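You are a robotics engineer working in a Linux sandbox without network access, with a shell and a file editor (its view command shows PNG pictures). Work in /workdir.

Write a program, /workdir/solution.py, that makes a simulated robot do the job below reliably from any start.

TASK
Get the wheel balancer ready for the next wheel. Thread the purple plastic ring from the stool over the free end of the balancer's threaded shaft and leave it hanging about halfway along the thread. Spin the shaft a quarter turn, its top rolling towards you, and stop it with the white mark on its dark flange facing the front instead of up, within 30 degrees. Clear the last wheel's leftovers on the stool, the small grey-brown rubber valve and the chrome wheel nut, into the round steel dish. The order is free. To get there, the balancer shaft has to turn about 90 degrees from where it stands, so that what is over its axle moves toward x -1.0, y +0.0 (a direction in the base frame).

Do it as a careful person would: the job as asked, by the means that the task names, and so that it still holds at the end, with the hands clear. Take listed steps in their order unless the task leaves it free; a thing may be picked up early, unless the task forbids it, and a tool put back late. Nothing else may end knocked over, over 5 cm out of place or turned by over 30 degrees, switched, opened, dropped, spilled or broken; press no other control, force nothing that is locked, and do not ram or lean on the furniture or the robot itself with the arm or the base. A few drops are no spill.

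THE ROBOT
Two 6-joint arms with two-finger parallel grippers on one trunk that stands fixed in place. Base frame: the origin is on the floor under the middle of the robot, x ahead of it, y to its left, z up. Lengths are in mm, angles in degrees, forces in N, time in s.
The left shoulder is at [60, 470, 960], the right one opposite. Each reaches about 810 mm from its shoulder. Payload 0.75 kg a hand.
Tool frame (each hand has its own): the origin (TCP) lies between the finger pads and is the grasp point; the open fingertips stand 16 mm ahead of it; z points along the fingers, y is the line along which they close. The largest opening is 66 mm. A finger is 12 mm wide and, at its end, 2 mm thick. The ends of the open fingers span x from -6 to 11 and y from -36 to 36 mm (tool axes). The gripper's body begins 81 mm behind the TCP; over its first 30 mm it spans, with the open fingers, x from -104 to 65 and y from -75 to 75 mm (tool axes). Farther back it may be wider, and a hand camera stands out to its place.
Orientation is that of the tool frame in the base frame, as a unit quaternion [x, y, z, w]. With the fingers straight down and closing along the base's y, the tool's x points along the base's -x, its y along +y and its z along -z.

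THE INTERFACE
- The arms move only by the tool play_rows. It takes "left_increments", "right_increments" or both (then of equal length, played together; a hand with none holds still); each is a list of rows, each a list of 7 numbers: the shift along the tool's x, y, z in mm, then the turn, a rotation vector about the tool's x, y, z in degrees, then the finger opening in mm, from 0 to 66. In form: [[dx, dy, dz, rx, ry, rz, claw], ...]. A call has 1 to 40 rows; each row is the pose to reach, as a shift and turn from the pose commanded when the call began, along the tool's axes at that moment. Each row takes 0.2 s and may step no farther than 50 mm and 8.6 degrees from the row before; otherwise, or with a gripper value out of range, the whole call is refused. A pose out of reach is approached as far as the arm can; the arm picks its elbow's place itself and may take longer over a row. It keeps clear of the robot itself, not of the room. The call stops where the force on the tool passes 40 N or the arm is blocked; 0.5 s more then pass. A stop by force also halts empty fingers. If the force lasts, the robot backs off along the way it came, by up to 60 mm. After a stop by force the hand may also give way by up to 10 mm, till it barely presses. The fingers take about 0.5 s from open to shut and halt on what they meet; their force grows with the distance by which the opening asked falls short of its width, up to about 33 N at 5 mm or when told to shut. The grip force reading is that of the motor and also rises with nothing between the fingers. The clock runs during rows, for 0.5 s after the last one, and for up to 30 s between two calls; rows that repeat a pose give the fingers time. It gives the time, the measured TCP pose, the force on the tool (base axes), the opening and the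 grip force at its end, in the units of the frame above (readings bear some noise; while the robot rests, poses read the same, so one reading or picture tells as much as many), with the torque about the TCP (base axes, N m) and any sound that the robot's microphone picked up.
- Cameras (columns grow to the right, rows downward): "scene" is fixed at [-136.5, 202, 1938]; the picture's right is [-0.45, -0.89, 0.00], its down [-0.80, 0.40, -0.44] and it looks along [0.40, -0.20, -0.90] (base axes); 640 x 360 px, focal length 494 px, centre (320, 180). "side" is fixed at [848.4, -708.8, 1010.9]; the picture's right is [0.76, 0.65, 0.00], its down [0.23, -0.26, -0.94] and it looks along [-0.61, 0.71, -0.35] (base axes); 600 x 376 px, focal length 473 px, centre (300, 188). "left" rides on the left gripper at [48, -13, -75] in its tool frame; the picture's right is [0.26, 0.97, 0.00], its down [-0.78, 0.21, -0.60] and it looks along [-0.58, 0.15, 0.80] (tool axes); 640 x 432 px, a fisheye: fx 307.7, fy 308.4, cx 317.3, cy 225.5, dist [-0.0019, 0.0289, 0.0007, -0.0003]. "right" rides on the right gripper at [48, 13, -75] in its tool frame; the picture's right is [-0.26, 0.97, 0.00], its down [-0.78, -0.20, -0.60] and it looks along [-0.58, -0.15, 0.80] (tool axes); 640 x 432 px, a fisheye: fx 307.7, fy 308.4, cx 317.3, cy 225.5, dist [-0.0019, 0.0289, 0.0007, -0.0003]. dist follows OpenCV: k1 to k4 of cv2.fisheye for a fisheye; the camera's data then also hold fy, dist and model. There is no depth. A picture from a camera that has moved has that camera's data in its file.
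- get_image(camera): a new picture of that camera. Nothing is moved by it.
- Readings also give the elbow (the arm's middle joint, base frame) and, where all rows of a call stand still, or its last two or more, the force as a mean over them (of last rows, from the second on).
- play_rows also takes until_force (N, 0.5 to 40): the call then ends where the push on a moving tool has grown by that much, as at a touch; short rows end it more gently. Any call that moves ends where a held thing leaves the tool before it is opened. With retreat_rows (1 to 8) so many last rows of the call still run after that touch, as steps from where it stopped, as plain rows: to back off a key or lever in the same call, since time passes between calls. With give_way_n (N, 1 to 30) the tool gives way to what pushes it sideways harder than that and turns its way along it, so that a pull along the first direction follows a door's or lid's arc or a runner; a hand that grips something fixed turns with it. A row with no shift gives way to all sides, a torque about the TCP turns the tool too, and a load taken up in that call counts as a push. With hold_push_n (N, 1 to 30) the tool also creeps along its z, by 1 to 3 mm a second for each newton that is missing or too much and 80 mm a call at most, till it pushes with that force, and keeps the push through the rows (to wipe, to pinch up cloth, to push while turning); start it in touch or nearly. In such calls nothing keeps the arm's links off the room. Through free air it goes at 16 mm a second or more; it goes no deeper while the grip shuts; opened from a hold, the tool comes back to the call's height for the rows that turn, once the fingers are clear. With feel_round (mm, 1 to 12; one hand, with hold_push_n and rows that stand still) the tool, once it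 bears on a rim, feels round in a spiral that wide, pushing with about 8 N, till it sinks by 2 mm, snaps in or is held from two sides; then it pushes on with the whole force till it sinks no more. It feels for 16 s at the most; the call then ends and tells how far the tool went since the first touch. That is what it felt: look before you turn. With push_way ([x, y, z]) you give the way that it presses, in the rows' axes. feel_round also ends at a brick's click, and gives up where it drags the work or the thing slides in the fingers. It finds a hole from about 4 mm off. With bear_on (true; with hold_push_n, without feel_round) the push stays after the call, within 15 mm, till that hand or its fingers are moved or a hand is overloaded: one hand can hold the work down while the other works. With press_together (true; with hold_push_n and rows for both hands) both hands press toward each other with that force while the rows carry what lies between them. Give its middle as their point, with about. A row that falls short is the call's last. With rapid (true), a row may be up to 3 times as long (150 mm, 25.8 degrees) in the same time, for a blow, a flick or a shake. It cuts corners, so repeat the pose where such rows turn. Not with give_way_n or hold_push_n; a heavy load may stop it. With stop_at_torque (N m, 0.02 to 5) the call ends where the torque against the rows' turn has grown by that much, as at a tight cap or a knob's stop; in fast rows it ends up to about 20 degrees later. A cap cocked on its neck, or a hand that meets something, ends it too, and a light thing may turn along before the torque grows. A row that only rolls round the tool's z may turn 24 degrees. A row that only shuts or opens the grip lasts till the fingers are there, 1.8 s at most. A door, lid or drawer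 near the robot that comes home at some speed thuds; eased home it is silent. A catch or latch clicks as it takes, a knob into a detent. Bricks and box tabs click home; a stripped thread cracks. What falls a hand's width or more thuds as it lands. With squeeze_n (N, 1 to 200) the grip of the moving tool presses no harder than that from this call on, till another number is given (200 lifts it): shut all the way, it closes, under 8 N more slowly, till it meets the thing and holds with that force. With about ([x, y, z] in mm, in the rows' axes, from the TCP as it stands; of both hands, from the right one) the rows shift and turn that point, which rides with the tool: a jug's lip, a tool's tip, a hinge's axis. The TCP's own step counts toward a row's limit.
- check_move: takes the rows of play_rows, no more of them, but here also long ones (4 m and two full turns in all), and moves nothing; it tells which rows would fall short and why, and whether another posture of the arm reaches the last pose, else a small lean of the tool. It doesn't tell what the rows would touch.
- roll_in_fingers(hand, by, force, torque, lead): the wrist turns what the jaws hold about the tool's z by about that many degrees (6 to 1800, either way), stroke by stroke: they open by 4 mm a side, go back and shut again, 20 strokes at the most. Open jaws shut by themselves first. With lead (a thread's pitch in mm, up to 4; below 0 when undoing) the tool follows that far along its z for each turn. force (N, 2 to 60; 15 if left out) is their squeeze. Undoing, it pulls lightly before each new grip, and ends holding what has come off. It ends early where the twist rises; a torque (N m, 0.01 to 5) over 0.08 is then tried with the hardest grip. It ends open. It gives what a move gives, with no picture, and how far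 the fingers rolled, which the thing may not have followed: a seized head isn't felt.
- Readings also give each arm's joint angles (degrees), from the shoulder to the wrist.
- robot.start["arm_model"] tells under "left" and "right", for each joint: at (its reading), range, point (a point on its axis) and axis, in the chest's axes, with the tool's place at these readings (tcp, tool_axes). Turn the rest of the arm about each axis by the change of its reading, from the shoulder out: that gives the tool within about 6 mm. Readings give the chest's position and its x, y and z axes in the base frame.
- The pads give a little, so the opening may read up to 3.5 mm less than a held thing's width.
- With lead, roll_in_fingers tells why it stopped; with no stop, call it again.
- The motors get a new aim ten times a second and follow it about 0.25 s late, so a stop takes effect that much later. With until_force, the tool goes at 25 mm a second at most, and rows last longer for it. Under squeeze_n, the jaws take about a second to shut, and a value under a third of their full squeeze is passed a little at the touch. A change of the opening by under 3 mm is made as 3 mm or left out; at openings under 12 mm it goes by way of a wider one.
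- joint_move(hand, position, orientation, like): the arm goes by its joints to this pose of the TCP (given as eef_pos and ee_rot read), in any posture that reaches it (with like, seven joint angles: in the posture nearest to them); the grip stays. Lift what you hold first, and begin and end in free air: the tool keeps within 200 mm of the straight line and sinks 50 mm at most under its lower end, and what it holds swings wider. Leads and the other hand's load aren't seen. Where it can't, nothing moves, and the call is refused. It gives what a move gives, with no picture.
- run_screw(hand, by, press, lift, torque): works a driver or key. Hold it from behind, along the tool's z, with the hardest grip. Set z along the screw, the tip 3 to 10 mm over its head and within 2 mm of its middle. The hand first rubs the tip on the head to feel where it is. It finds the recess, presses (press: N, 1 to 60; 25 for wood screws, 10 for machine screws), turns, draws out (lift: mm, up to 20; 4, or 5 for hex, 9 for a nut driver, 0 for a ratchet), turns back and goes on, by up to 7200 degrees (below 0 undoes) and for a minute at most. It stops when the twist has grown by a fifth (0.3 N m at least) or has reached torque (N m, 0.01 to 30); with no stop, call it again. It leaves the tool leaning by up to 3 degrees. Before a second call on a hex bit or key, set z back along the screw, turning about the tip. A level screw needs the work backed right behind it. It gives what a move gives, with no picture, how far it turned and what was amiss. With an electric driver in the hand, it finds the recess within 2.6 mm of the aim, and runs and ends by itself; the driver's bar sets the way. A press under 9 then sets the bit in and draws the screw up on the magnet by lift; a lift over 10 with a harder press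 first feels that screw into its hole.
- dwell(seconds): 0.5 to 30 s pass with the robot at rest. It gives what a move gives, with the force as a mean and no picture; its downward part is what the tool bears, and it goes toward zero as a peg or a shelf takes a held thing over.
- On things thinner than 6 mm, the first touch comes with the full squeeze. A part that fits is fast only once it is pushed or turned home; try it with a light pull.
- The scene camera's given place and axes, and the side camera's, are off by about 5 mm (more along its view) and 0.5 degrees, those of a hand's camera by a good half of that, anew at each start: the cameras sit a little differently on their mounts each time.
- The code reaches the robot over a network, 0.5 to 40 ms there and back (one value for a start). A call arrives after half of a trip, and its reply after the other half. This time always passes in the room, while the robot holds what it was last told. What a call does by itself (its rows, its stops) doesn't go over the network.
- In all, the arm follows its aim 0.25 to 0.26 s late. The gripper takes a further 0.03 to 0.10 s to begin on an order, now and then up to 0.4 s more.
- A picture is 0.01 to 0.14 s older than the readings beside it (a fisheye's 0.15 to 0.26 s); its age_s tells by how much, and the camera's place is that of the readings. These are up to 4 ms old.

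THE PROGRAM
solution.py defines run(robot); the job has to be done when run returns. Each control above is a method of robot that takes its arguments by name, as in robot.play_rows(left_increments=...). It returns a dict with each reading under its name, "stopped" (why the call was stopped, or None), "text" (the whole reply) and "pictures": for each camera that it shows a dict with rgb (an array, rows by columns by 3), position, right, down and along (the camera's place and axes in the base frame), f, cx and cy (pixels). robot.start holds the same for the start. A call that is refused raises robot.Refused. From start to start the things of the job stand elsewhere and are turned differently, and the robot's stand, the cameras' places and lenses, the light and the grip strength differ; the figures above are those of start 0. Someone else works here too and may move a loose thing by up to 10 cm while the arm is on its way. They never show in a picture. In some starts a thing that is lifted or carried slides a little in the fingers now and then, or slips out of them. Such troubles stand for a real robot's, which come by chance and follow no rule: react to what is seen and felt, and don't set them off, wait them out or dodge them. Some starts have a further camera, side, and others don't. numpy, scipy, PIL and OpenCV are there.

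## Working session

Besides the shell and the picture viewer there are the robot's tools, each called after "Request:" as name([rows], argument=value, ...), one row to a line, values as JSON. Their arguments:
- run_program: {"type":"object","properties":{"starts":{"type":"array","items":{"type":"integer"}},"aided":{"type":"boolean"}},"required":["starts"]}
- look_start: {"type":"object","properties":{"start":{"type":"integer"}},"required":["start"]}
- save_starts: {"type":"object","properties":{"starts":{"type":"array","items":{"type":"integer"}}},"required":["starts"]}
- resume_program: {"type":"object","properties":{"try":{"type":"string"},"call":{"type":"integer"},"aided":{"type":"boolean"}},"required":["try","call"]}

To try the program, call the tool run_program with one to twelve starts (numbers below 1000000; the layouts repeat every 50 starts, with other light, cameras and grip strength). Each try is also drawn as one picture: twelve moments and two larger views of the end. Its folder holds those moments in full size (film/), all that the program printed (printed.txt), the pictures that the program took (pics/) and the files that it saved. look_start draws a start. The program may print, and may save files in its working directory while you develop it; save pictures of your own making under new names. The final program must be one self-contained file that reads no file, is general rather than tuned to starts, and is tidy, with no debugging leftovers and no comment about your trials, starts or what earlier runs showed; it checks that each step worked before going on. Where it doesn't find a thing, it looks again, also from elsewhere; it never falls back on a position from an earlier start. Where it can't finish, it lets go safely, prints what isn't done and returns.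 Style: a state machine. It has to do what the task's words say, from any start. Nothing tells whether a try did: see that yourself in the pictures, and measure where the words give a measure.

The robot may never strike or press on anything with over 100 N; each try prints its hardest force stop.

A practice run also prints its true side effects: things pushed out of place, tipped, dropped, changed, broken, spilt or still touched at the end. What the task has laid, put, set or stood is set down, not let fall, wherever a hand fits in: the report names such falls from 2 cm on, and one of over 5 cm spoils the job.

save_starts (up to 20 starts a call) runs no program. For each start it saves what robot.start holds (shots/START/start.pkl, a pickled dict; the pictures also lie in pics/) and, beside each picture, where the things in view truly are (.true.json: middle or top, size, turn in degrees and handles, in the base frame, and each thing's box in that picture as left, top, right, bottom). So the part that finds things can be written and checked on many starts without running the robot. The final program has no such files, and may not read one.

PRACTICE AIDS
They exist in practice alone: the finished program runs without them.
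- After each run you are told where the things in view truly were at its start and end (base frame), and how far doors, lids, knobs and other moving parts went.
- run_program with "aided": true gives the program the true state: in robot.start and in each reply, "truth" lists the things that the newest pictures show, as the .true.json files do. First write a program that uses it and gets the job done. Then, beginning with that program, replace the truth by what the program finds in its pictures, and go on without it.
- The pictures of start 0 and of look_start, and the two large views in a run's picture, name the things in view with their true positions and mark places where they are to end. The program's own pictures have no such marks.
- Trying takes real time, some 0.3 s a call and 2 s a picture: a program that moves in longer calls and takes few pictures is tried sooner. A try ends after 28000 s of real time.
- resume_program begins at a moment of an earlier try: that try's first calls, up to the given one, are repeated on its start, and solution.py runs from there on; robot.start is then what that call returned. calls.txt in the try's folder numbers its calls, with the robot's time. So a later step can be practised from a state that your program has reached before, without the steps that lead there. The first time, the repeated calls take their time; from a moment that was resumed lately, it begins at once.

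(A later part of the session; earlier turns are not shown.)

Request:
run_program(starts=[101,102,103,104,105,106,107,108,109,110,111,120])

```text
start 101: the program ran to its end; ended at 216 s after 137 calls; force stops 0; side effects: none; picture: runs/024_start101/film.png
truly, at the start (base frame, mm): purple hub ring middle [332.0, -222.0, 640.0], turned -27.0 degrees; balancer shaft thread top [420.0, 90.0, 718.0], turned 0.0 degrees; balancer shaft middle [420.0, 234.0, 700.0], turned to 0.0 degrees (shut 0.0, open 360.0); perished snap-in valve middle [276.0, -334.0, 644.0], turned -11.0 degrees; top dish top [466.0, -274.0, 649.0], turned -163.0 degrees; chrome wheel nut middle [322.0, -320.0, 650.0], turned -129.0 degrees; steel parts dish middle [466.0, -274.0, 660.0], turned -163.0 degrees; workshop stool middle [400.0, -300.0, 318.0], turned -90.0 degrees
truly, at the end (base frame, mm): purple hub ring middle [422.0, 100.0, 686.0], turned 4.0 degrees; balancer shaft thread top [420.0, 90.0, 718.0], turned 0.0 degrees; balancer shaft middle [420.0, 234.0, 700.0], turned to 91.2 degrees (shut 0.0, open 360.0); perished snap-in valve middle [465.0, -293.0, 658.0], turned 1.0 degrees; top dish top [466.0, -274.0, 649.0], turned -163.0 degrees; chrome wheel nut middle [482.0, -260.0, 664.0], turned -131.0 degrees; steel parts dish middle [466.0, -274.0, 660.0], turned -163.0 degrees; distance gauge arm middle [457.0, 542.0, 802.0], slid to -0.0 (shut 0.0, open 190.0); balancer hood middle [716.0, 201.0, 844.0], turned to 72.0 degrees (shut 0.0, open 72.0); workshop stool middle [400.0, -300.0, 318.0], turned -90.0 degrees
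truly, parts that move: balancer shaft turns from 0 (shut) to 360 (open) degrees: 0 at the start, 0 to 91.2 on the way, 91.2 at the end; distance gauge arm slides from 0 (shut) to 190 (open) mm: -0 at the start, -0 to -0 on the way, -0 at the end; balancer hood turns from 0 (shut) to 72 (open) degrees: 72 at the start, 72 to 72 on the way, 72 at the end

start 102: the program ran to its end; ended at 213 s after 137 calls; force stops 0; side effects: none; picture: runs/024_start102/film.png
truly, at the start (base frame, mm): purple hub ring middle [299.0, -239.0, 640.0], turned -82.0 degrees; balancer shaft thread top [370.0, 90.0, 718.0], turned 0.0 degrees; balancer shaft middle [370.0, 234.0, 700.0], turned to 0.0 degrees (shut 0.0, open 360.0); perished snap-in valve middle [257.0, -333.0, 644.0], turned -116.0 degrees; top dish top [415.0, -231.0, 649.0], turned -92.0 degrees; chrome wheel nut middle [418.0, -325.0, 650.0], turned 94.0 degrees; steel parts dish middle [415.0, -231.0, 660.0], turned -92.0 degrees; balancer hood middle [666.0, 201.0, 844.0], turned to 72.0 degrees (shut 0.0, open 72.0); workshop stool middle [350.0, -300.0, 318.0], turned -90.0 degrees
truly, at the end (base frame, mm): purple hub ring middle [369.0, 95.0, 687.0], turned 5.0 degrees; balancer shaft thread top [370.0, 90.0, 718.0], turned 0.0 degrees; balancer shaft middle [370.0, 234.0, 700.0], turned to 92.3 degrees (shut 0.0, open 360.0); perished snap-in valve middle [396.0, -221.0, 658.0], turned -115.0 degrees; top dish top [415.0, -231.0, 649.0], turned -92.0 degrees; chrome wheel nut middle [403.0, -254.0, 664.0], turned 92.0 degrees; steel parts dish middle [415.0, -231.0, 660.0], turned -92.0 degrees; balancer hood middle [666.0, 201.0, 844.0], turned to 72.0 degrees (shut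 0.0, open 72.0); distance gauge arm middle [408.0, 542.0, 802.0], slid to -0.0 (shut 0.0, open 190.0); workshop stool middle [350.0, -300.0, 318.0], turned -90.0 degrees
truly, parts that move: balancer shaft turns from 0 (shut) to 360 (open) degrees: 0 at the start, 0 to 92.3 on the way, 92.3 at the end; balancer hood turns from 0 (shut) to 72 (open) degrees: 72 at the start, 72 to 72 on the way, 72 at the end; distance gauge arm slides from 0 (shut) to 190 (open) mm: -0 at the start, -0 to -0 on the way, -0 at the end

start 103: the program ran to its end; ended at 206 s after 130 calls; force stops 0; side effects: none; picture: runs/024_start103/film.png
truly, at the start (base frame, mm): purple hub ring middle [330.0, -212.0, 640.0], turned -144.0 degrees; balancer shaft thread top [470.0, 190.0, 718.0], turned 0.0 degrees; balancer shaft middle [470.0, 334.0, 700.0], turned to 0.0 degrees (shut 0.0, open 360.0); perished snap-in valve middle [430.0, -294.0, 644.0], turned -177.0 degrees; top dish top [473.0, -167.0, 649.0], turned 72.0 degrees; chrome wheel nut middle [369.0, -309.0, 650.0], turned -119.0 degrees; steel parts dish middle [473.0, -167.0, 660.0], turned 72.0 degrees; balancer hood middle [766.0, 301.0, 844.0], turned to 72.0 degrees (shut 0.0, open 72.0); workshop stool middle [450.0, -200.0, 318.0], turned -90.0 degrees
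truly, at the end (base frame, mm): purple hub ring middle [473.0, 183.0, 686.0], turned -179.0 degrees; balancer shaft thread top [470.0, 190.0, 718.0], turned 0.0 degrees; balancer shaft middle [470.0, 334.0, 700.0], turned to 88.5 degrees (shut 0.0, open 360.0); perished snap-in valve middle [472.0, -147.0, 658.0], turned -178.0 degrees; top dish top [473.0, -167.0, 649.0], turned 72.0 degrees; chrome wheel nut middle [452.0, -177.0, 664.0], turned -123.0 degrees; steel parts dish middle [473.0, -167.0, 660.0], turned 72.0 degrees
truly, parts that move: balancer shaft turns from 0 (shut) to 360 (open) degrees: 0 at the start, 0 to 88.5 on the way, 88.5 at the end; balancer hood turns from 0 (shut) to 72 (open) degrees: 72 at the start, 72 to 72 on the way, 72 at the end; distance gauge arm slides from 0 (shut) to 190 (open) mm: -0 at the start, -0 to -0 on the way, -0 at the end

start 104: the program ran to its end; ended at 218 s after 139 calls; force stops 0; side effects: none; picture: runs/024_start104/film.png
truly, at the start (base frame, mm): purple hub ring middle [318.0, -184.0, 640.0], turned -113.0 degrees; balancer shaft thread top [420.0, 140.0, 718.0], turned 0.0 degrees; balancer shaft middle [420.0, 284.0, 700.0], turned to 0.0 degrees (shut 0.0, open 360.0); perished snap-in valve middle [317.0, -273.0, 644.0], turned 55.0 degrees; top dish top [447.0, -243.0, 649.0], turned 90.0 degrees; chrome wheel nut middle [397.0, -350.0, 650.0], turned 61.0 degrees; steel parts dish middle [447.0, -243.0, 660.0], turned 90.0 degrees; workshop stool middle [400.0, -250.0, 318.0], turned -90.0 degrees; balancer hood middle [716.0, 251.0, 844.0], turned to 72.0 degrees (shut 0.0, open 72.0)
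truly, at the end (base frame, mm): purple hub ring middle [420.0, 134.0, 687.0], turned 179.0 degrees; balancer shaft thread top [420.0, 140.0, 718.0], turned 0.0 degrees; balancer shaft middle [420.0, 284.0, 700.0], turned to 88.2 degrees (shut 0.0, open 360.0); perished snap-in valve middle [433.0, -236.0, 658.0], turned 53.0 degrees; top dish top [447.0, -243.0, 649.0], turned 90.0 degrees; chrome wheel nut middle [464.0, -230.0, 664.0], turned 56.0 degrees; steel parts dish middle [447.0, -243.0, 660.0], turned 90.0 degrees; balancer hood middle [716.0, 251.0, 844.0], turned to 72.0 degrees (shut 0.0, open 72.0); workshop stool middle [400.0, -250.0, 318.0], turned -90.0 degrees
truly, parts that move: balancer shaft turns from 0 (shut) to 360 (open) degrees: 0 at the start, 0 to 88.2 on the way, 88.2 at the end; balancer hood turns from 0 (shut) to 72 (open) degrees: 72 at the start, 72 to 72 on the way, 72 at the end; distance gauge arm slides from 0 (shut) to 190 (open) mm: -0 at the start, -0 to -0 on the way, -0 at the end

start 105: the program ran to its end; ended at 208 s after 132 calls; force stops 0; side effects: none; picture: runs/024_start105/film.png
truly, at the start (base frame, mm): purple hub ring middle [380.0, -179.0, 640.0], turned -120.0 degrees; balancer shaft thread top [470.0, 140.0, 718.0], turned 0.0 degrees; balancer shaft middle [470.0, 284.0, 700.0], turned to 0.0 degrees (shut 0.0, open 360.0); perished snap-in valve middle [413.0, -368.0, 644.0], turned 5.0 degrees; top dish top [527.0, -198.0, 649.0], turned -96.0 degrees; chrome wheel nut middle [501.0, -339.0, 650.0], turned 157.0 degrees; steel parts dish middle [527.0, -198.0, 660.0], turned -96.0 degrees
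truly, at the end (base frame, mm): purple hub ring middle [473.0, 142.0, 686.0], turned -176.0 degrees; balancer shaft thread top [470.0, 140.0, 718.0], turned 0.0 degrees; balancer shaft middle [470.0, 284.0, 700.0], turned to 91.3 degrees (shut 0.0, open 360.0); perished snap-in valve middle [526.0, -180.0, 658.0], turned 5.0 degrees; top dish top [527.0, -198.0, 649.0], turned -96.0 degrees; chrome wheel nut middle [546.0, -203.0, 664.0], turned 96.0 degrees; steel parts dish middle [527.0, -198.0, 660.0], turned -96.0 degrees; workshop stool middle [450.0, -250.0, 318.0], turned -90.0 degrees
truly, parts that move: balancer shaft turns from 0 (shut) to 360 (open) degrees: 0 at the start, 0 to 91.3 on the way, 91.3 at the end; balancer hood turns from 0 (shut) to 72 (open) degrees: 72 at the start, 72 to 72 on the way, 72 at the end; distance gauge arm slides from 0 (shut) to 190 (open) mm: -0 at the start, -0 to -0 on the way, -0 at the end

start 106: the program ran to its end; ended at 234 s after 153 calls; force stops 0; side effects: none; picture: runs/024_start106/film.png
truly, at the start (base frame, mm): purple hub ring middle [368.0, -375.0, 640.0], turned 67.0 degrees; balancer shaft thread top [420.0, 90.0, 718.0], turned 0.0 degrees; balancer shaft middle [420.0, 234.0, 700.0], turned to 0.0 degrees (shut 0.0, open 360.0); perished snap-in valve middle [286.0, -387.0, 644.0], turned -64.0 degrees; top dish top [457.0, -245.0, 649.0], turned 93.0 degrees; chrome wheel nut middle [446.0, -379.0, 650.0], turned 71.0 degrees; steel parts dish middle [457.0, -245.0, 660.0], turned 93.0 degrees
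truly, at the end (base frame, mm): purple hub ring middle [416.0, 87.0, 686.0], turned 4.0 degrees; balancer shaft thread top [420.0, 90.0, 718.0], turned 0.0 degrees; balancer shaft middle [420.0, 234.0, 700.0], turned to 89.0 degrees (shut 0.0, open 360.0); perished snap-in valve middle [439.0, -253.0, 658.0], turned -64.0 degrees; top dish top [457.0, -245.0, 649.0], turned 93.0 degrees; chrome wheel nut middle [480.0, -246.0, 664.0], turned 56.0 degrees; steel parts dish middle [457.0, -245.0, 660.0], turned 93.0 degrees; distance gauge arm middle [457.0, 542.0, 802.0], slid to -0.0 (shut 0.0, open 190.0); balancer hood middle [716.0, 201.0, 844.0], turned to 72.0 degrees (shut 0.0, open 72.0); workshop stool middle [400.0, -300.0, 318.0], turned -90.0 degrees
truly, parts that move: balancer shaft turns from 0 (shut) to 360 (open) degrees: 0 at the start, 0 to 89 on the way, 89 at the end; distance gauge arm slides from 0 (shut) to 190 (open) mm: -0 at the start, -0 to -0 on the way, -0 at the end; balancer hood turns from 0 (shut) to 72 (open) degrees: 72 at the start, 72 to 72 on the way, 72 at the end
Setback in PICK: the ring is no longer where it was seen

start 107: the program ran to its end; ended at 234 s after 146 calls; force stops 0; side effects: none; picture: runs/024_start107/film.png
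truly, at the start (base frame, mm): purple hub ring middle [289.0, -303.0, 640.0], turned 76.0 degrees; balancer shaft thread top [420.0, 140.0, 718.0], turned 0.0 degrees; balancer shaft middle [420.0, 284.0, 700.0], turned to 0.0 degrees (shut 0.0, open 360.0); perished snap-in valve middle [375.0, -332.0, 644.0], turned -159.0 degrees; top dish top [470.0, -201.0, 649.0], turned 113.0 degrees; chrome wheel nut middle [471.0, -359.0, 650.0], turned 112.0 degrees; steel parts dish middle [470.0, -201.0, 660.0], turned 113.0 degrees; balancer hood middle [716.0, 251.0, 844.0], turned to 72.0 degrees (shut 0.0, open 72.0); workshop stool middle [400.0, -250.0, 318.0], turned -90.0 degrees
truly, at the end (base frame, mm): purple hub ring middle [417.0, 143.0, 686.0], turned 0.0 degrees; balancer shaft thread top [420.0, 140.0, 718.0], turned 0.0 degrees; balancer shaft middle [420.0, 284.0, 700.0], turned to 94.7 degrees (shut 0.0, open 360.0); perished snap-in valve middle [457.0, -186.0, 658.0], turned -159.0 degrees; top dish top [470.0, -201.0, 649.0], turned 113.0 degrees; chrome wheel nut middle [491.0, -204.0, 664.0], turned 90.0 degrees; steel parts dish middle [470.0, -201.0, 660.0], turned 113.0 degrees; balancer hood middle [716.0, 251.0, 844.0], turned to 72.0 degrees (shut 0.0, open 72.0); workshop stool middle [400.0, -250.0, 318.0], turned -90.0 degrees
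truly, parts that move: balancer shaft turns from 0 (shut) to 360 (open) degrees: 0 at the start, 0 to 94.7 on the way, 94.7 at the end; balancer hood turns from 0 (shut) to 72 (open) degrees: 72 at the start, 72 to 72 on the way, 72 at the end; distance gauge arm slides from 0 (shut) to 190 (open) mm: -0 at the start, -0 to -0 on the way, -0 at the end
Setback in PICK: the wheel nut is no longer where it was seen

start 108: the program ran to its end; ended at 209 s after 134 calls; force stops 0; side effects: none; picture: runs/024_start108/film.png
truly, at the start (base frame, mm): purple hub ring middle [330.0, -247.0, 640.0], turned 86.0 degrees; balancer shaft thread top [420.0, 90.0, 718.0], turned 0.0 degrees; balancer shaft middle [420.0, 234.0, 700.0], turned to 0.0 degrees (shut 0.0, open 360.0); perished snap-in valve middle [288.0, -356.0, 644.0], turned -171.0 degrees; top dish top [465.0, -291.0, 649.0], turned -173.0 degrees; chrome wheel nut middle [490.0, -387.0, 650.0], turned -136.0 degrees; steel parts dish middle [465.0, -291.0, 660.0], turned -173.0 degrees; workshop stool middle [400.0, -300.0, 318.0], turned -90.0 degrees
truly, at the end (base frame, mm): purple hub ring middle [417.0, 95.0, 686.0], turned -10.0 degrees; balancer shaft thread top [420.0, 90.0, 718.0], turned 0.0 degrees; balancer shaft middle [420.0, 234.0, 700.0], turned to 91.7 degrees (shut 0.0, open 360.0); perished snap-in valve middle [458.0, -277.0, 658.0], turned -171.0 degrees; top dish top [465.0, -291.0, 649.0], turned -173.0 degrees; chrome wheel nut middle [471.0, -308.0, 664.0], turned -125.0 degrees; steel parts dish middle [465.0, -291.0, 660.0], turned -173.0 degrees; distance gauge arm middle [457.0, 542.0, 802.0], slid to -0.0 (shut 0.0, open 190.0); balancer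 hood middle [716.0, 201.0, 844.0], turned to 72.0 degrees (shut 0.0, open 72.0); workshop stool middle [400.0, -300.0, 318.0], turned -90.0 degrees
truly, parts that move: balancer shaft turns from 0 (shut) to 360 (open) degrees: 0 at the start, 0 to 91.7 on the way, 91.7 at the end; balancer hood turns from 0 (shut) to 72 (open) degrees: 72 at the start, 72 to 72 on the way, 72 at the end; distance gauge arm slides from 0 (shut) to 190 (open) mm: -0 at the start, -0 to -0 on the way, -0 at the end

start 109: the program ran to its end; ended at 216 s after 134 calls; force stops 0; side effects: none; picture: runs/024_start109/film.png
truly, at the start (base frame, mm): purple hub ring middle [308.0, -213.0, 640.0], turned -97.0 degrees; balancer shaft thread top [420.0, 140.0, 718.0], turned 0.0 degrees; balancer shaft middle [420.0, 284.0, 700.0], turned to 0.0 degrees (shut 0.0, open 360.0); perished snap-in valve middle [342.0, -348.0, 644.0], turned -124.0 degrees; top dish top [475.0, -211.0, 649.0], turned -64.0 degrees; chrome wheel nut middle [523.0, -335.0, 650.0], turned -167.0 degrees; steel parts dish middle [475.0, -211.0, 660.0], turned -64.0 degrees; workshop stool middle [400.0, -250.0, 318.0], turned -90.0 degrees
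truly, at the end (base frame, mm): purple hub ring middle [422.0, 138.0, 686.0], turned 10.0 degrees; balancer shaft thread top [420.0, 140.0, 718.0], turned 0.0 degrees; balancer shaft middle [420.0, 284.0, 700.0], turned to 88.8 degrees (shut 0.0, open 360.0); perished snap-in valve middle [488.0, -225.0, 658.0], turned -123.0 degrees; top dish top [475.0, -211.0, 649.0], turned -64.0 degrees; chrome wheel nut middle [452.0, -215.0, 664.0], turned 176.0 degrees; steel parts dish middle [475.0, -211.0, 660.0], turned -64.0 degrees; balancer hood middle [716.0, 251.0, 844.0], turned to 72.0 degrees (shut 0.0, open 72.0); workshop stool middle [400.0, -250.0, 318.0], turned -90.0 degrees; distance gauge arm middle [458.0, 592.0, 802.0], slid to -0.0 (shut 0.0, open 190.0)
truly, parts that move: balancer shaft turns from 0 (shut) to 360 (open) degrees: 0 at the start, 0 to 88.8 on the way, 88.8 at the end; balancer hood turns from 0 (shut) to 72 (open) degrees: 72 at the start, 72 to 72 on the way, 72 at the end; distance gauge arm slides from 0 (shut) to 190 (open) mm: -0 at the start, -0 to -0 on the way, -0 at the end; wheel balancer main switch turns from 0 (shut) to 90 (open) degrees: 90 at the start, 90 to 90 on the way, 90 at the end

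start 110: the program ran to its end; ended at 222 s after 141 calls; force stops 0; side effects: none; picture: runs/024_start110/film.png
truly, at the start (base frame, mm): purple hub ring middle [383.0, -124.0, 640.0], turned 5.0 degrees; balancer shaft thread top [520.0, 240.0, 718.0], turned 0.0 degrees; balancer shaft middle [520.0, 384.0, 700.0], turned to 0.0 degrees (shut 0.0, open 360.0); perished snap-in valve middle [422.0, -238.0, 644.0], turned -50.0 degrees; top dish top [567.0, -124.0, 649.0], turned 166.0 degrees; chrome wheel nut middle [610.0, -239.0, 650.0], turned -152.0 degrees; steel parts dish middle [567.0, -124.0, 660.0], turned 166.0 degrees; workshop stool middle [500.0, -150.0, 318.0], turned -90.0 degrees
truly, at the end (base frame, mm): purple hub ring middle [524.0, 239.0, 686.0], turned 1.0 degrees; balancer shaft thread top [520.0, 240.0, 718.0], turned 0.0 degrees; balancer shaft middle [520.0, 384.0, 700.0], turned to 90.2 degrees (shut 0.0, open 360.0); perished snap-in valve middle [576.0, -103.0, 658.0], turned -95.0 degrees; top dish top [567.0, -125.0, 649.0], turned 164.0 degrees; chrome wheel nut middle [552.0, -133.0, 664.0], turned -144.0 degrees; steel parts dish middle [567.0, -125.0, 660.0], turned 164.0 degrees
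truly, parts that move: balancer shaft turns from 0 (shut) to 360 (open) degrees: 0 at the start, 0 to 90.2 on the way, 90.2 at the end; balancer hood turns from 0 (shut) to 72 (open) degrees: 72 at the start, 72 to 72 on the way, 72 at the end; distance gauge arm slides from 0 (shut) to 190 (open) mm: -0 at the start, -0 to -0 on the way, -0 at the end

start 111: the program ran to its end; ended at 307 s after 216 calls; force stops 0; side effects: spare nut on the floor; picture: runs/024_start111/film.png
truly, at the start (base frame, mm): purple hub ring middle [348.0, -201.0, 640.0], turned -92.0 degrees; balancer shaft thread top [470.0, 140.0, 718.0], turned 0.0 degrees; balancer shaft middle [470.0, 284.0, 700.0], turned to 0.0 degrees (shut 0.0, open 360.0); perished snap-in valve middle [523.0, -340.0, 644.0], turned -9.0 degrees; top dish top [454.0, -217.0, 649.0], turned -179.0 degrees; chrome wheel nut middle [364.0, -364.0, 650.0], turned -48.0 degrees; steel parts dish middle [454.0, -217.0, 660.0], turned -179.0 degrees; balancer hood middle [766.0, 251.0, 844.0], turned to 72.0 degrees (shut 0.0, open 72.0)
truly, at the end (base frame, mm): purple hub ring middle [471.0, 142.0, 686.0], turned 3.0 degrees; balancer shaft thread top [470.0, 140.0, 718.0], turned 0.0 degrees; balancer shaft middle [470.0, 284.0, 700.0], turned to 91.5 degrees (shut 0.0, open 360.0); perished snap-in valve middle [457.0, -196.0, 658.0], turned -7.0 degrees; top dish top [454.0, -217.0, 649.0], turned -179.0 degrees; chrome wheel nut middle [44.0, -292.0, 10.0], turned 42.0 degrees; steel parts dish middle [454.0, -217.0, 660.0], turned -179.0 degrees; workshop stool middle [450.0, -250.0, 318.0], turned -90.0 degrees
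truly, parts that move: balancer shaft turns from 0 (shut) to 360 (open) degrees: 0 at the start, 0 to 91.5 on the way, 91.5 at the end; balancer hood turns from 0 (shut) to 72 (open) degrees: 72 at the start, 72 to 72 on the way, 72 at the end; distance gauge arm slides from 0 (shut) to 190 (open) mm: -0 at the start, -0 to -0 on the way, -0 at the end
Setback in PICK: the ring is no longer where it was seen
Setback in PICK: stopped in row 10 (right hand): the held thing left the tool; the commanded pose is now the measured one
Setback in SURVEY_STOOL: the wheel nut is not in sight
Setback in SURVEY_STOOL: the wheel nut is not in sight
Setback in SURVEY_STOOL: the wheel nut is not in sight
Setback in SURVEY_STOOL: the wheel nut is not in sight
Not done: the wheel nut is not in the dish.

start 120: the program ran to its end; ended at 214 s after 141 calls; force stops 0; side effects: none; picture: runs/024_start120/film.png
truly, at the start (base frame, mm): purple hub ring middle [316.0, -191.0, 640.0], turned -80.0 degrees; balancer shaft thread top [420.0, 140.0, 718.0], turned 0.0 degrees; balancer shaft middle [420.0, 284.0, 700.0], turned to 0.0 degrees (shut 0.0, open 360.0); perished snap-in valve middle [458.0, -351.0, 644.0], turned 162.0 degrees; top dish top [492.0, -234.0, 649.0], turned -168.0 degrees; chrome wheel nut middle [365.0, -266.0, 650.0], turned -2.0 degrees; steel parts dish middle [492.0, -234.0, 660.0], turned -168.0 degrees
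truly, at the end (base frame, mm): purple hub ring middle [421.0, 137.0, 686.0], turned 7.0 degrees; balancer shaft thread top [420.0, 140.0, 718.0], turned 0.0 degrees; balancer shaft middle [420.0, 284.0, 700.0], turned to 90.8 degrees (shut 0.0, open 360.0); perished snap-in valve middle [493.0, -217.0, 658.0], turned -179.0 degrees; top dish top [492.0, -234.0, 649.0], turned -168.0 degrees; chrome wheel nut middle [472.0, -245.0, 664.0], turned 5.0 degrees; steel parts dish middle [492.0, -234.0, 660.0], turned -168.0 degrees; balancer hood middle [716.0, 251.0, 844.0], turned to 72.0 degrees (shut 0.0, open 72.0); workshop stool middle [400.0, -250.0, 318.0], turned -90.0 degrees
truly, parts that move: balancer shaft turns from 0 (shut) to 360 (open) degrees: 0 at the start, 0 to 90.8 on the way, 90.8 at the end; balancer hood turns from 0 (shut) to 72 (open) degrees: 72 at the start, 72 to 72 on the way, 72 at the end; distance gauge arm slides from 0 (shut) to 190 (open) mm: -0 at the start, -0 to -0 on the way, -0 at the end
```

```bash
cd /workdir && grep -n -B32 -A24 "STOP" runs/024_start111/log.txt | cut -c1-230; echo ------; grep -n -B8 -A14 "STOP" runs/019_start85/log.txt | cut -c1-230; grep -l "left the tool" runs/*/printed.txt runs/*/log.txt
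```

```text
159-      plan_set_down [ 448.1 -196.2  670.1] y [-57.    0.3   0.5] z [ -0.5  -0.2 -57. ] 0.1s
160-120   r at [ 447.3 -197.8  720.1] err [-0.8 -1.6 -0. ] F [-11.  -8.   5.] w 12.0 j [ 35.  46.  87.   0.  47. -55.]
161-121 LOOK right set_down valve  {}
162-      find_dish [ 456.4 -210.4  635. ]  0.1s
163-      plan_set_down [ 456.5 -191.4  670.1] y [-57.    0.3   0.5] z [ -0.5  -0.2 -57. ] 0.0s
164-122   r at [ 455.  -191.6  719.7] err [-1.5 -0.2 -0.4] F [-14. -11.   5.] w 12.0 j [ 35.  47.  84.   0.  49. -55.]
165-123   r at [ 456.2 -190.9  671.1] err [-0.3  0.5  1. ] F [-12. -10.   8.] w 12.0 j [ 35.  54.  82.   0.  44. -54.]
166-124   r grip 24.0 -> 24.0 0.0 F [-12.  -9.   9.]
167-125   r at [ 456.8 -190.8  744.1] err [ 0.1 -1.  -1.7] F [ 15.  12. -10.] w 24.0 j [ 35.  45.  84.  -0.  52. -55.]
168-126   r at [ 455.8 -191.4  768.3] err [-1.2 -0.7 -0.8] F [ 16.  11. -10.] w 24.0 j [ 35.  41.  85.   0.  54. -55.]
169-127   r at [ 456.5 -190.8  807.8] err [0.7 0.6 2.8] F [-1. -2. -9.] w 24.0 j [ 35.  37.  84.   0.  59. -55.]
170-128   r grip 66.0 -> 66.0 0.1 F [ 0.  0. -8.]
171-131 LOOK right survey_stool valve  {}
172-      find_stool [ 465.6 -237.3  635. ]  0.0s
173-      find_dish [ 460.4 -206.5  635. ]  0.1s
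174-      find_ring Ring(centre=([447.9,  68.9, 753.5]), normal=([-0.1, -0.1,  1. ]), quality=(0.5781708831524578)) tool [-121.5  315.1  268.6] n [ 16.9  17.3 -51.6] 0.4s
175-      find_valve Sighting(centre=([ 614.6, -303.6,  635. ]), score=0.1056027039885521, axis=([-0.3, -1. ,  0. ]))  0.7s
176-      find_standing_nut Sighting(centre=([ 378.7, -358.8,  635. ]), score=1.4893226623535156, axis=None)  0.1s
177-      plan_grasp [ 380.7 -358.2  655. ] y [-14.8  55.1   0. ] z [  0.   0. -57.] 0.1s
178-132   r grip 44.0 -> 44.0 0.0 F [ 8.  1. -6.]
179-134   r at [ 377.4 -359.6  733.6] err [-3.3 -1.4 -1.4] F [2. 1. 6.] w 44.0 j [ 19.  28. 123.  -0.  29.   4.]
180-135 LOOK right pick wheel nut 80.0 {}
181-      find_standing_nut Sighting(centre=([ 364.6, -362.6,  635. ]), score=1.4348094463348389, axis=None)  0.1s
182-      find_dish None  0.1s
183-      plan_grasp [ 366.5 -362.1  655. ] y [-14.8  55.1   0. ] z [  0.   0. -57.] 0.1s
184-136   r at [ 366.1 -361.3  696.1] err [-0.4  0.8  1.1] F [5. 2. 6.] w 44.0 j [ 20.  34. 125.  -0.  21.   5.]
185-137 LOOK right pick wheel nut 40.0 {}
186-      find_standing_nut Sighting(centre=([ 364.2, -362.9,  635. ]), score=1.1376667022705078, axis=None)  0.1s
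187-      plan_grasp [ 366.2 -362.4  655. ] y [-14.8  55.1   0. ] z [  0.   0. -57.] 0.1s
188-138   r at [ 369.5 -361.1  655.7] err [3.3 1.3 0.7] F [-8. -2. 10.] w 44.0 j [ 19.  42. 122.   0.  15.   4.]
189-139   r at [ 367.1 -362.6  654. ] err [ 0.9 -0.2 -1. ] F [-3. -0.  6.] w 44.0 j [ 19.  42. 122.   0.  16.   4.]
190-140   r grip 0 -> 18.0 30.8 F [2. 1. 4.]
191:141 STOP 210.3 stopped in row 10 (right hand): the held thing left the tool; the commanded pose is now the measured one
192-141 ['heard: thud']
193-142 ['heard: thud']
194-142   l at [345.6 243.  842.8] err [-0.7  0.1 -3.1] F [ 10. -10.  -9.] w 66.0 j [ 50.   8. 133. -54.  28.  95.]
195-143   l at [346.5 240.7 849.7] err [ 0.9 -2.3 -0.3] F [  0.   2. -12.] w 66.0 j [ 51.   7. 132. -51.  29.  92.]
196-145   r grip 20.0 -> 20.0 0.1 F [-5. -3. -0.]
197-146   r at [ 374.1 -360.2  755.7] err [5.9 2.3 7. ] F [ 12.   3. -11.] w 20.0 j [ 19.  23. 126.   1.  29.   4.]
198-147   r at [ 380.5 -358.7  812.3] err [6.4 1.5 7.3] F [ -1.  -2. -11.] w 20.0 j [ 19.  14. 125.   0.  38.   4.]
199-149   r grip 66.0 -> 65.5 0.1 F [ 4.  1. -6.]
200-152 LOOK right survey_stool wheel nut  {}
201-      find_stool [ 451.2 -227.   635. ]  0.0s
202-      find_dish [ 452.  -197.4  635. ]  0.1s
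203-      find_ring None  0.0s
204-      find_valve Sighting(centre=([ 611.9, -298.1,  635. ]), score=0.0940728560090065, axis=([ 0.7, -0.7,  0. ]))  0.7s
205-      find_standing_nut Sighting(centre=([ 567.2, -306.4,  635. ]), score=0.18509149551391602, axis=None)  0.1s
206-      find_lying_nut Sighting(centre=([ 313.4, -328.5,  635. ]), score=0.035951294004917145, axis=([-0.7,  0.7,  0. ]))  0.3s
207-155 LOOK right survey_stool wheel nut  {}
208-      find_stool [ 458.1 -231.7  635. ]  0.0s
209-      find_dish [ 456.5 -204.5  635. ]  0.1s
210-      find_ring None  0.0s
211-      find_valve Sighting(centre=([ 611.9, -166.8,  635. ]), score=0.07950695604085922, axis=([ 0.2, -1. ,  0. ]))  0.7s
212-      find_standing_nut Sighting(centre=([ 324.5, -150.3,  635. ]), score=0.32120752334594727, axis=None)  0.1s
213-      find_lying_nut Sighting(centre=([ 591. , -127.1,  635. ]), score=0.025523604825139046, axis=([-0.6,  0.8,  0. ]))  0.3s
214-158 LOOK right survey_stool wheel nut  {}
215-      find_stool [ 459.2 -225.2  635. ]  0.0s
------
197-137 LOOK right pick wheel nut 40.0 {}
198-      find_standing_nut Sighting(centre=([ 431.1, -279.5,  635. ]), score=1.5859832763671875, axis=None)  0.1s
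199-      plan_grasp [ 431.1 -279.8  656.7] y [-55.1  14.8   0. ] z [  3.6  13.3 -55.3] 0.1s
200-138   r at [ 431.2 -282.7  654.5] err [ 0.1 -2.9 -2.2] F [-8. -4.  9.] w 44.0 j [ 21.  47. 108.  35.  20. -86.]
201-139   r at [ 435.6 -280.5  658.1] err [ 4.5 -0.7  1.4] F [ 3.  0. -8.] w 44.0 j [ 22.  47. 108.  34.  20. -85.]
202-140   r at [ 435.3 -278.8  658.5] err [4.2 1.  1.8] F [10.  3. -9.] w 44.0 j [ 22.  47. 108.  35.  20. -86.]
203-141   r at [ 432.2 -278.   657.2] err [1.1 1.8 0.5] F [ 12.   4. -11.] w 44.0 j [ 22.  47. 108.  35.  19. -86.]
204-142   r grip 0 -> 20.8 21.3 F [ 8.  1. -3.]
205:143 STOP 217.8 stopped in row 10 (right hand): the held thing left the tool; the commanded pose is now the measured one
206-144   r grip 20.0 -> 20.0 0.1 F [-4. -1.  0.]
207-145   r at [ 432.6 -280.8  757.2] err [4.2 3.2 8.8] F [11.  5. -9.] w 20.0 j [ 22.  30. 113.  23.  28. -73.]
208-146   r at [ 438.2 -280.2  817. ] err [ 5.6  0.6 12. ] F [ -3.   0. -10.] w 20.0 j [ 22.  21. 113.  18.  35. -67.]
209-148   r grip 66.0 -> 66.0 0.1 F [-1.  0. -8.]
210-151 LOOK right survey_stool wheel nut  {}
211-      find_stool [ 408.6 -273.4  635. ]  0.0s
212-      find_dish [ 469.4 -224.6  635. ]  0.1s
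213-      find_ring Ring(centre=([397.4,  54.9, 736.9]), normal=([-0.1, -0. ,  1. ]), quality=(0.5558506764278607)) tool [-97.  273.5 153.3] n [  8.1  -4.3 -56.3] 0.4s
214-      find_valve Sighting(centre=([ 507.1, -152.5,  635. ]), score=0.10858472436666489, axis=([ 0.2, -1. ,  0. ]))  0.8s
215-      find_standing_nut Sighting(centre=([ 517.1, -366.9,  635. ]), score=0.2159743309020996, axis=None)  0.1s
216-      find_lying_nut Sighting(centre=([ 504.9, -343.9,  635. ]), score=0.15216052532196045, axis=([0.2, 1. , 0. ]))  0.4s
217-      plan_grasp [ 505.3 -342.   655. ] y [-55.8  11.9   0. ] z [  0.   0. -57.] 0.0s
218-152   r grip 44.0 -> 44.0 0.0 F [-6. -8.  0.]
219-154   r at [ 504.9 -341.4  735.1] err [-0.4  0.6  0.1] F [-14.  -4.   5.] w 44.0 j [ 16.  42.  91.  -0.  46. -62.]
--
230-      plan_grasp [ 490.9 -322.6  655. ] y [-52.1  23.2   0. ] z [  0.   0. -57.] 0.0s
231-158   r at [ 490.7 -322.   693.1] err [-0.2  0.6 -1.9] F [-12.  -3.   7.] w 44.0 j [ 19.  47.  92.   0.  41. -47.]
232-159 LOOK right pick wheel nut 40.0 {}
233-      find_standing_nut Sighting(centre=([ 478., -342.,  635.]), score=0.19371652603149414, axis=None)  0.1s
234-      find_lying_nut Sighting(centre=([ 491.4, -322.2,  635. ]), score=0.14484967291355133, axis=([0.5, 0.9, 0. ]))  0.2s
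235-      plan_grasp [ 492.2 -320.4  655. ] y [-52.1  23.2   0. ] z [  0.   0. -57.] 0.0s
236-160   r at [ 492.6 -319.9  655.6] err [0.4 0.5 0.6] F [-12.  -5.   8.] w 44.0 j [ 19.  53.  89.   0.  38. -47.]
237-161   r grip 0 -> 20.8 21.0 F [-6. -4.  6.]
238:162 STOP 247.6 stopped in row 8 (right hand): the held thing left the tool; the commanded pose is now the measured one
239-163   r grip 20.0 -> 20.0 0.1 F [-2. -0.  1.]
240-164   r at [ 496.8 -316.9  750.9] err [4.5 1.8 8.5] F [15.  5. -8.] w 20.0 j [ 19.  39.  93.   0.  45. -47.]
241-165   r at [ 501.3 -315.6  814.4] err [4.5 1.3 9.4] F [-2. -0. -9.] w 20.0 j [ 19.  32.  93.  -0.  52. -47.]
242-167   r grip 66.0 -> 66.0 0.0 F [-3. -2. -2.]
243-170 LOOK right survey_stool wheel nut  {}
244-      find_stool [ 392.9 -269.5  635. ]  0.0s
245-      find_dish [ 454.9 -220.7  635. ]  0.1s
246-      find_ring Ring(centre=([401.2,  86.8, 702.4]), normal=([-0.1, -0.1,  1. ]), quality=(0.5227117282166667)) tool [-81.9 324.7 183.6] n [ 18.7   2.8 -53.8] 0.4s
247-      find_valve Sighting(centre=([ 553.4, -323.3,  635. ]), score=0.07811093330383301, axis=([0.6, 0.8, 0. ]))  0.8s
248-      find_standing_nut Sighting(centre=([ 270.5, -170.3,  635. ]), score=0.2281794548034668, axis=None)  0.1s
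249-      find_lying_nut Sighting(centre=([ 465.6, -327.8,  635. ]), score=0.16959050297737122, axis=([0.9, 0.4, 0. ]))  0.4s
250-      plan_grasp [ 465.4 -328.   656.7] y [-33.5  46.1   0. ] z [ 11.2   8.1 -55.3] 0.0s
251-171   r grip 44.0 -> 44.0 0.0 F [-8. -5.  1.]
252-173   r at [ 448.2 -339.2  734.5] err [-1.5  0.2  0.2] F [-11.  -3.   7.] w 44.0 j [ 16.  32. 117.  15.  19. -33.]
runs/013_start6/printed.txt
runs/015_start16/printed.txt
runs/016_start19/printed.txt
runs/019_start85/printed.txt
runs/024_start111/printed.txt
runs/013_start6/log.txt
runs/015_start16/log.txt
runs/016_start19/log.txt
runs/019_start85/log.txt
runs/024_start111/log.txt
```

View /workdir/runs/024_start111/film.png

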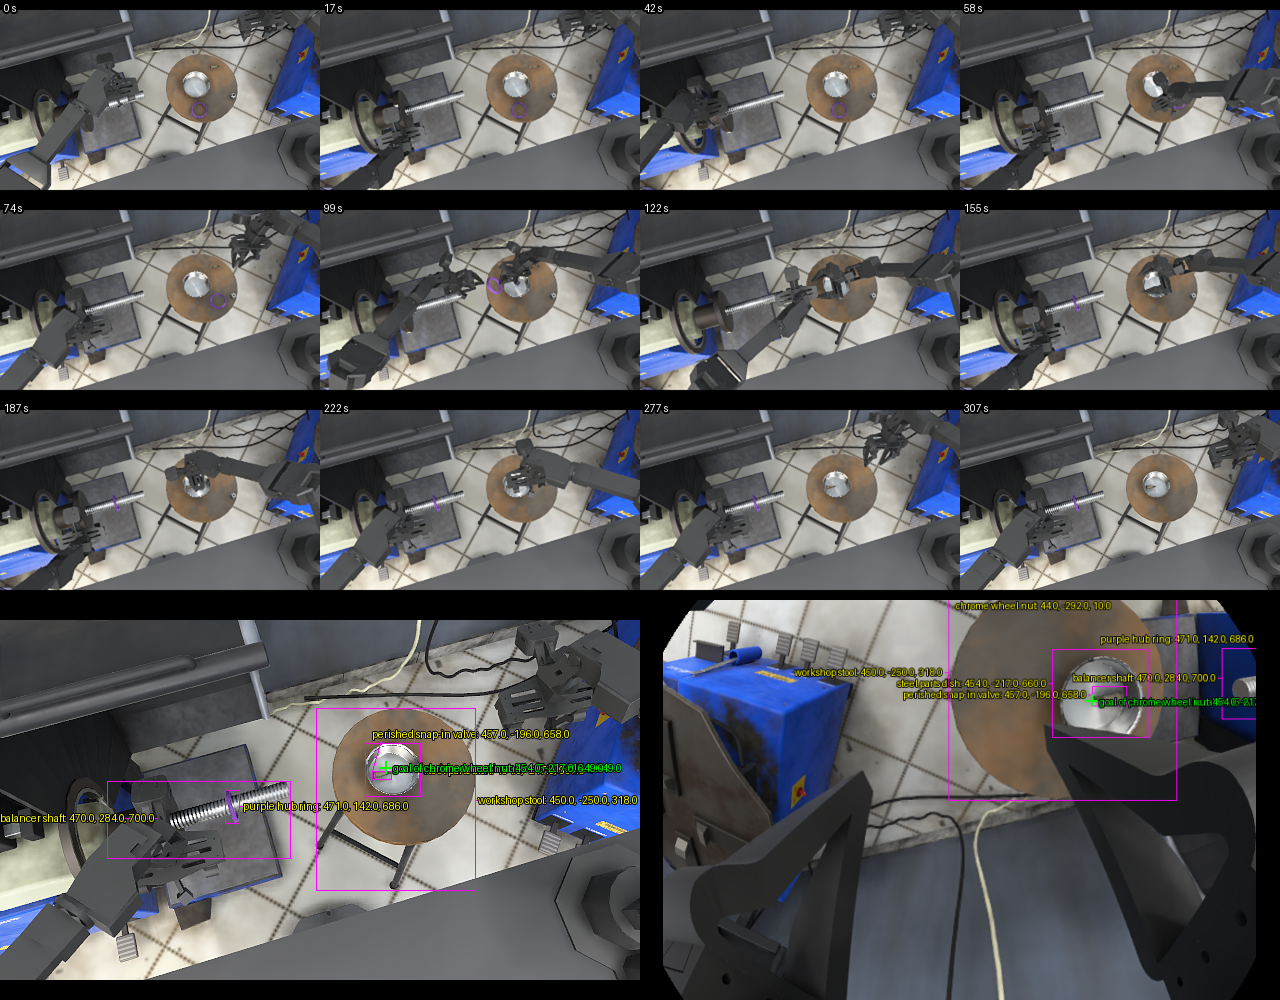

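```bash
cd /workdir && for r in 013_start6 015_start16 016_start19; do echo == $r; cat runs/$r/printed.txt; grep -n -B5 -A3 "left the tool" runs/$r/log.txt | cut -c1-200; done; echo; grep -h -B3 "grip 0 ->" runs/02[04]_*/log.txt | grep "r grip 0" | awk '{print $6}' | sort -n | tr '\n' ' '
```

```text
== 013_start6
Setback in GAUGE_SHAFT: joint_move was refused: it found no way there; nothing moved
Setback in GAUGE_SHAFT: joint_move was refused: it found no way there; nothing moved
Setback in GAUGE_SHAFT: joint_move was refused: it found no way there; nothing moved
Setback in GAUGE_SHAFT: joint_move was refused: it found no way there; nothing moved
Setback in GAUGE_SHAFT: joint_move was refused: it found no way there; nothing moved
Setback in GAUGE_SHAFT: joint_move was refused: it found no way there; nothing moved
Setback in GAUGE_SHAFT: joint_move was refused: it found no way there; nothing moved
Setback in GAUGE_SHAFT: joint_move was refused: it found no way there; nothing moved
Setback in GAUGE_SHAFT: joint_move was refused: it found no way there; nothing moved
Setback in GAUGE_SHAFT: joint_move was refused: it found no way there; nothing moved
Setback in GAUGE_SHAFT: joint_move was refused: it found no way there; nothing moved
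Setback in GAUGE_SHAFT: joint_move was refused: it found no way there; nothing moved
Setback in GAUGE_SHAFT: joint_move was refused: it found no way there; nothing moved
Setback in GAUGE_SHAFT: joint_move was refused: it found no way there; nothing moved
Setback in GAUGE_SHAFT: joint_move was refused: it found no way there; nothing moved
Setback in GAUGE_SHAFT: joint_move was refused: it found no way there; nothing moved
Setback in GAUGE_SHAFT: joint_move was refused: it found no way there; nothing moved
Setback in GAUGE_SHAFT: joint_move was refused: it found no way there; nothing moved
Setback in GAUGE_SHAFT: joint_move was refused: it found no way there; nothing moved
Setback in GAUGE_SHAFT: joint_move was refused: it found no way there; nothing moved
Setback in GAUGE_SHAFT: joint_move was refused: it found no way there; nothing moved
Setback in GAUGE_SHAFT: joint_move was refused: it found no way there; nothing moved
Setback in GAUGE_SHAFT: joint_move was refused: it found no way there; nothing moved
Setback in GAUGE_SHAFT: joint_move was refused: it found no way there; nothing moved
Setback in GAUGE_SHAFT: joint_move was refused: it found no way there; nothing moved
Setback in GAUGE_SHAFT: joint_move was refused: it found no way there; nothing moved
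Setback in GAUGE_SHAFT: joint_move was refused: it found no way there; nothing moved
Setback in PICK: the valve is no longer where it was seen
Setback in PICK: stopped in row 8 (right hand): the held thing left the tool; the commanded pose is now the measured one
Setback in SURVEY_STOOL: the wheel nut is not in sight
Setback in SURVEY_STOOL: the wheel nut is not in sight
Setback in PICK: the wheel nut is no longer where it was seen
Setback in SURVEY_STOOL: the wheel nut is not in sight
Setback in SURVEY_STOOL: the wheel nut is not in sight
Setback in SURVEY_STOOL: the wheel nut is not in sight
Setback in SURVEY_STOOL: the wheel nut is not in sight
Setback in SURVEY_STOOL: the wheel nut is not in sight
Setback in SURVEY_STOOL: the wheel nut is not in sight
Setback in SURVEY_STOOL: the wheel nut is not in sight
Setback in PICK: the wheel nut is no longer where it was seen
Not done: the white mark is not turned to the front.
Not done: the ring does not hang halfway along the thread.
Not done: the wheel nut is not in the dish.
291-258 LOOK right pick wheel nut 37.0 {' nut': ([446.0, -379.0, 650.0], 0)}
292-      find_standing_nut Sighting(centre=([ 445.9, -379.9,  635. ]), score=1.1121025085449219, axis=None)  0.1s
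293-      plan_grasp [ 447.8 -379.3  658. ] y [-14.8  55.1   0. ] z [  0.   0. -57.] 0.1s
294-259   r at [ 447.9 -378.9  657.1] err [ 0.1  0.4 -0.9] F [-10.  -2.   9.] w 44.1 j [ 13.  47. 106.   0.  28.  -2.]
295-260   r grip 0 -> 18.1 30.1 F [-10.  -2.  10.]
296:261 STOP 285.7 stopped in row 8 (right hand): the held thing left the tool; the commanded pose is now the measured one
297-      plan_set_down [ 446.9 -375.1  660. ] y [-14.7  55.1  -0. ] z [  0.1   0.  -57. ] 0.1s
298-262   r at [ 454.1 -378.9  731.4] err [4.5 0.6 7.4] F [11.  0. -9.] w 0.0 j [ 13.  35. 108.  -0.  36.  -2.]
299-263   r at [ 453.3 -373.8  731. ] err [6.4 1.3 7. ] F [2. 0. 4.] w 0.0 j [ 14.  35. 108.  -0.  35.  -1.]
== 015_start16
Setback in SET_DOWN: dropped on purpose
Setback in PICK: the valve is no longer where it was seen
Setback in SET_DOWN: dropped on purpose
Setback in PICK: stopped in row 8 (right hand): the held thing left the tool; the commanded pose is now the measured one
Setback in PICK: stopped in row 8 (right hand): the held thing left the tool; the commanded pose is now the measured one
Setback in PICK: the wheel nut is no longer where it was seen
Setback in PICK: the wheel nut is no longer where it was seen
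Setback in PICK: the hand does not get over the wheel nut
Setback in PICK: the wheel nut is no longer where it was seen
Not done: the ring does not hang halfway along the thread.
Not done: the wheel nut is not in the dish.
145-      find_standing_nut Sighting(centre=([ 348.2, -183.4,  635. ]), score=0.16872549057006836, axis=None)  0.1s
146-      find_lying_nut Sighting(centre=([ 355.2, -256.3,  635. ]), score=0.78214430809021, axis=([-0.3,  1. ,  0. ]))  0.3s
147-      plan_grasp [ 354.7 -254.4  655. ] y [-55.1 -14.8   0. ] z [  0.   0. -57.] 0.0s
148-91   r at [ 355.7 -252.2  655.6] err [1.  2.2 0.6] F [-9. -7.  8.] w 44.1 j [ 36.  44. 113.   0.  22. -69.]
149-92   r grip 0 -> 20.5 33.0 F [-8. -7.  7.]
150:93 STOP 143.0 stopped in row 8 (right hand): the held thing left the tool; the commanded pose is now the measured one
151-94   r grip 14.0 -> 14.1 0.0 F [-2. -1.  0.]
152-95   r at [ 360.7 -247.4  755.7] err [4.9 3.8 9.5] F [10.  7. -9.] w 14.1 j [ 37.  28. 116.  -0.  34. -69.]
153-96   r at [ 364.4 -245.1  813.5] err [3.7 2.3 8.5] F [ -1.  -1. -11.] w 14.1 j [ 37.  19. 116.  -0.  42. -68.]
--
172-      find_standing_nut Sighting(centre=([ 345.2, -277. ,  635. ]), score=0.1475844383239746, axis=None)  0.1s
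173-      find_lying_nut Sighting(centre=([ 337.7, -264.6,  635. ]), score=0.7566401958465576, axis=([0.1, 1. , 0. ]))  0.3s
174-      plan_grasp [ 337.9 -262.6  655. ] y [-56.5   7.4   0. ] z [  0.   0. -57.] 0.0s
175-108   r at [ 336.6 -262.6  654.5] err [-1.3  0.  -0.5] F [-6. -6.  9.] w 44.1 j [ 37.  43. 118.   0.  19. -46.]
176-109   r grip 0 -> 20.5 32.9 F [-5. -4.  7.]
177:110 STOP 170.5 stopped in row 8 (right hand): the held thing left the tool; the commanded pose is now the measured one
178-111   r grip 14.0 -> 14.1 0.1 F [4. 3. 0.]
179-112   r at [ 340.7 -258.1  745.6] err [2.5 2.6 4.8] F [  9.   7. -10.] w 14.1 j [ 37.  27. 121.   0.  31. -46.]
180-113   r at [ 342.3 -257.4  810.1] err [1.6 0.7 5.1] F [ -1.   0. -10.] w 14.1 j [ 37.  17. 120.  -0.  41. -46.]
== 016_start19
Setback in SET_DOWN: dropped on purpose
Setback in PICK: stopped in row 6 (right hand): the held thing left the tool; the commanded pose is now the measured one
Setback in SET_DOWN: dropped on purpose
Not done: the ring does not hang halfway along the thread.
89-56 LOOK right pick wheel nut 40.0 {' nut': ([308.0, -225.0, 650.0], 0)}
90-      find_standing_nut Sighting(centre=([ 308.8, -228.1,  635. ]), score=1.1818671226501465, axis=None)  0.1s
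91-      plan_grasp [ 309.3 -226.2  655. ] y [-55.1  14.8   0. ] z [  0.   0. -57.] 0.1s
92-57   r at [ 309.1 -226.6  655.4] err [-0.2 -0.4  0.4] F [-6. -6.  9.] w 43.9 j [ 44.  43. 118.   0.  19. -31.]
93-58   r grip 0 -> 20.4 31.9 F [-4. -4.  8.]
94:59 STOP 94.2 stopped in row 6 (right hand): the held thing left the tool; the commanded pose is now the measured one
95-60   r grip 14.0 -> 13.9 0.0 F [1. 1. 1.]
96-61   r at [ 319.4 -218.1  736.3] err [5.5 5.1 9. ] F [  8.   9. -10.] w 13.9 j [ 44.  29. 120.   0.  29. -31.]
97-62   r at [ 323.5 -214.   815. ] err [ 4.1  4.1 10. ] F [ -1.  -2. -11.] w 13.9 j [ 44.  17. 119.  -0.  40. -31.]

0.0 0.0 0.0 0.0 0.0 0.0 0.0 0.0 0.0 0.0 0.0 0.0 0.0 0.0 0.0 0.0 0.0 0.0 0.0 0.0 0.2 1.9 2.6 3.6 11.2 11.2 11.5 11.6 11.7 11.8 11.8 11.8 11.9 12.0 12.2 12.2 12.2 12.3 12.3 12.5 12.5 12.5 12.6 12.6 12.6 12.8 12.9 13.0 17.9 17.9 17.9 17.9 17.9 17.9 17.9 18.0 18.1 18.1 18.2 18.3 19.3 19.9 20.0 20.0 20.1 20.2 20.2 20.3 20.4 20.5 20.6 20.8 
```

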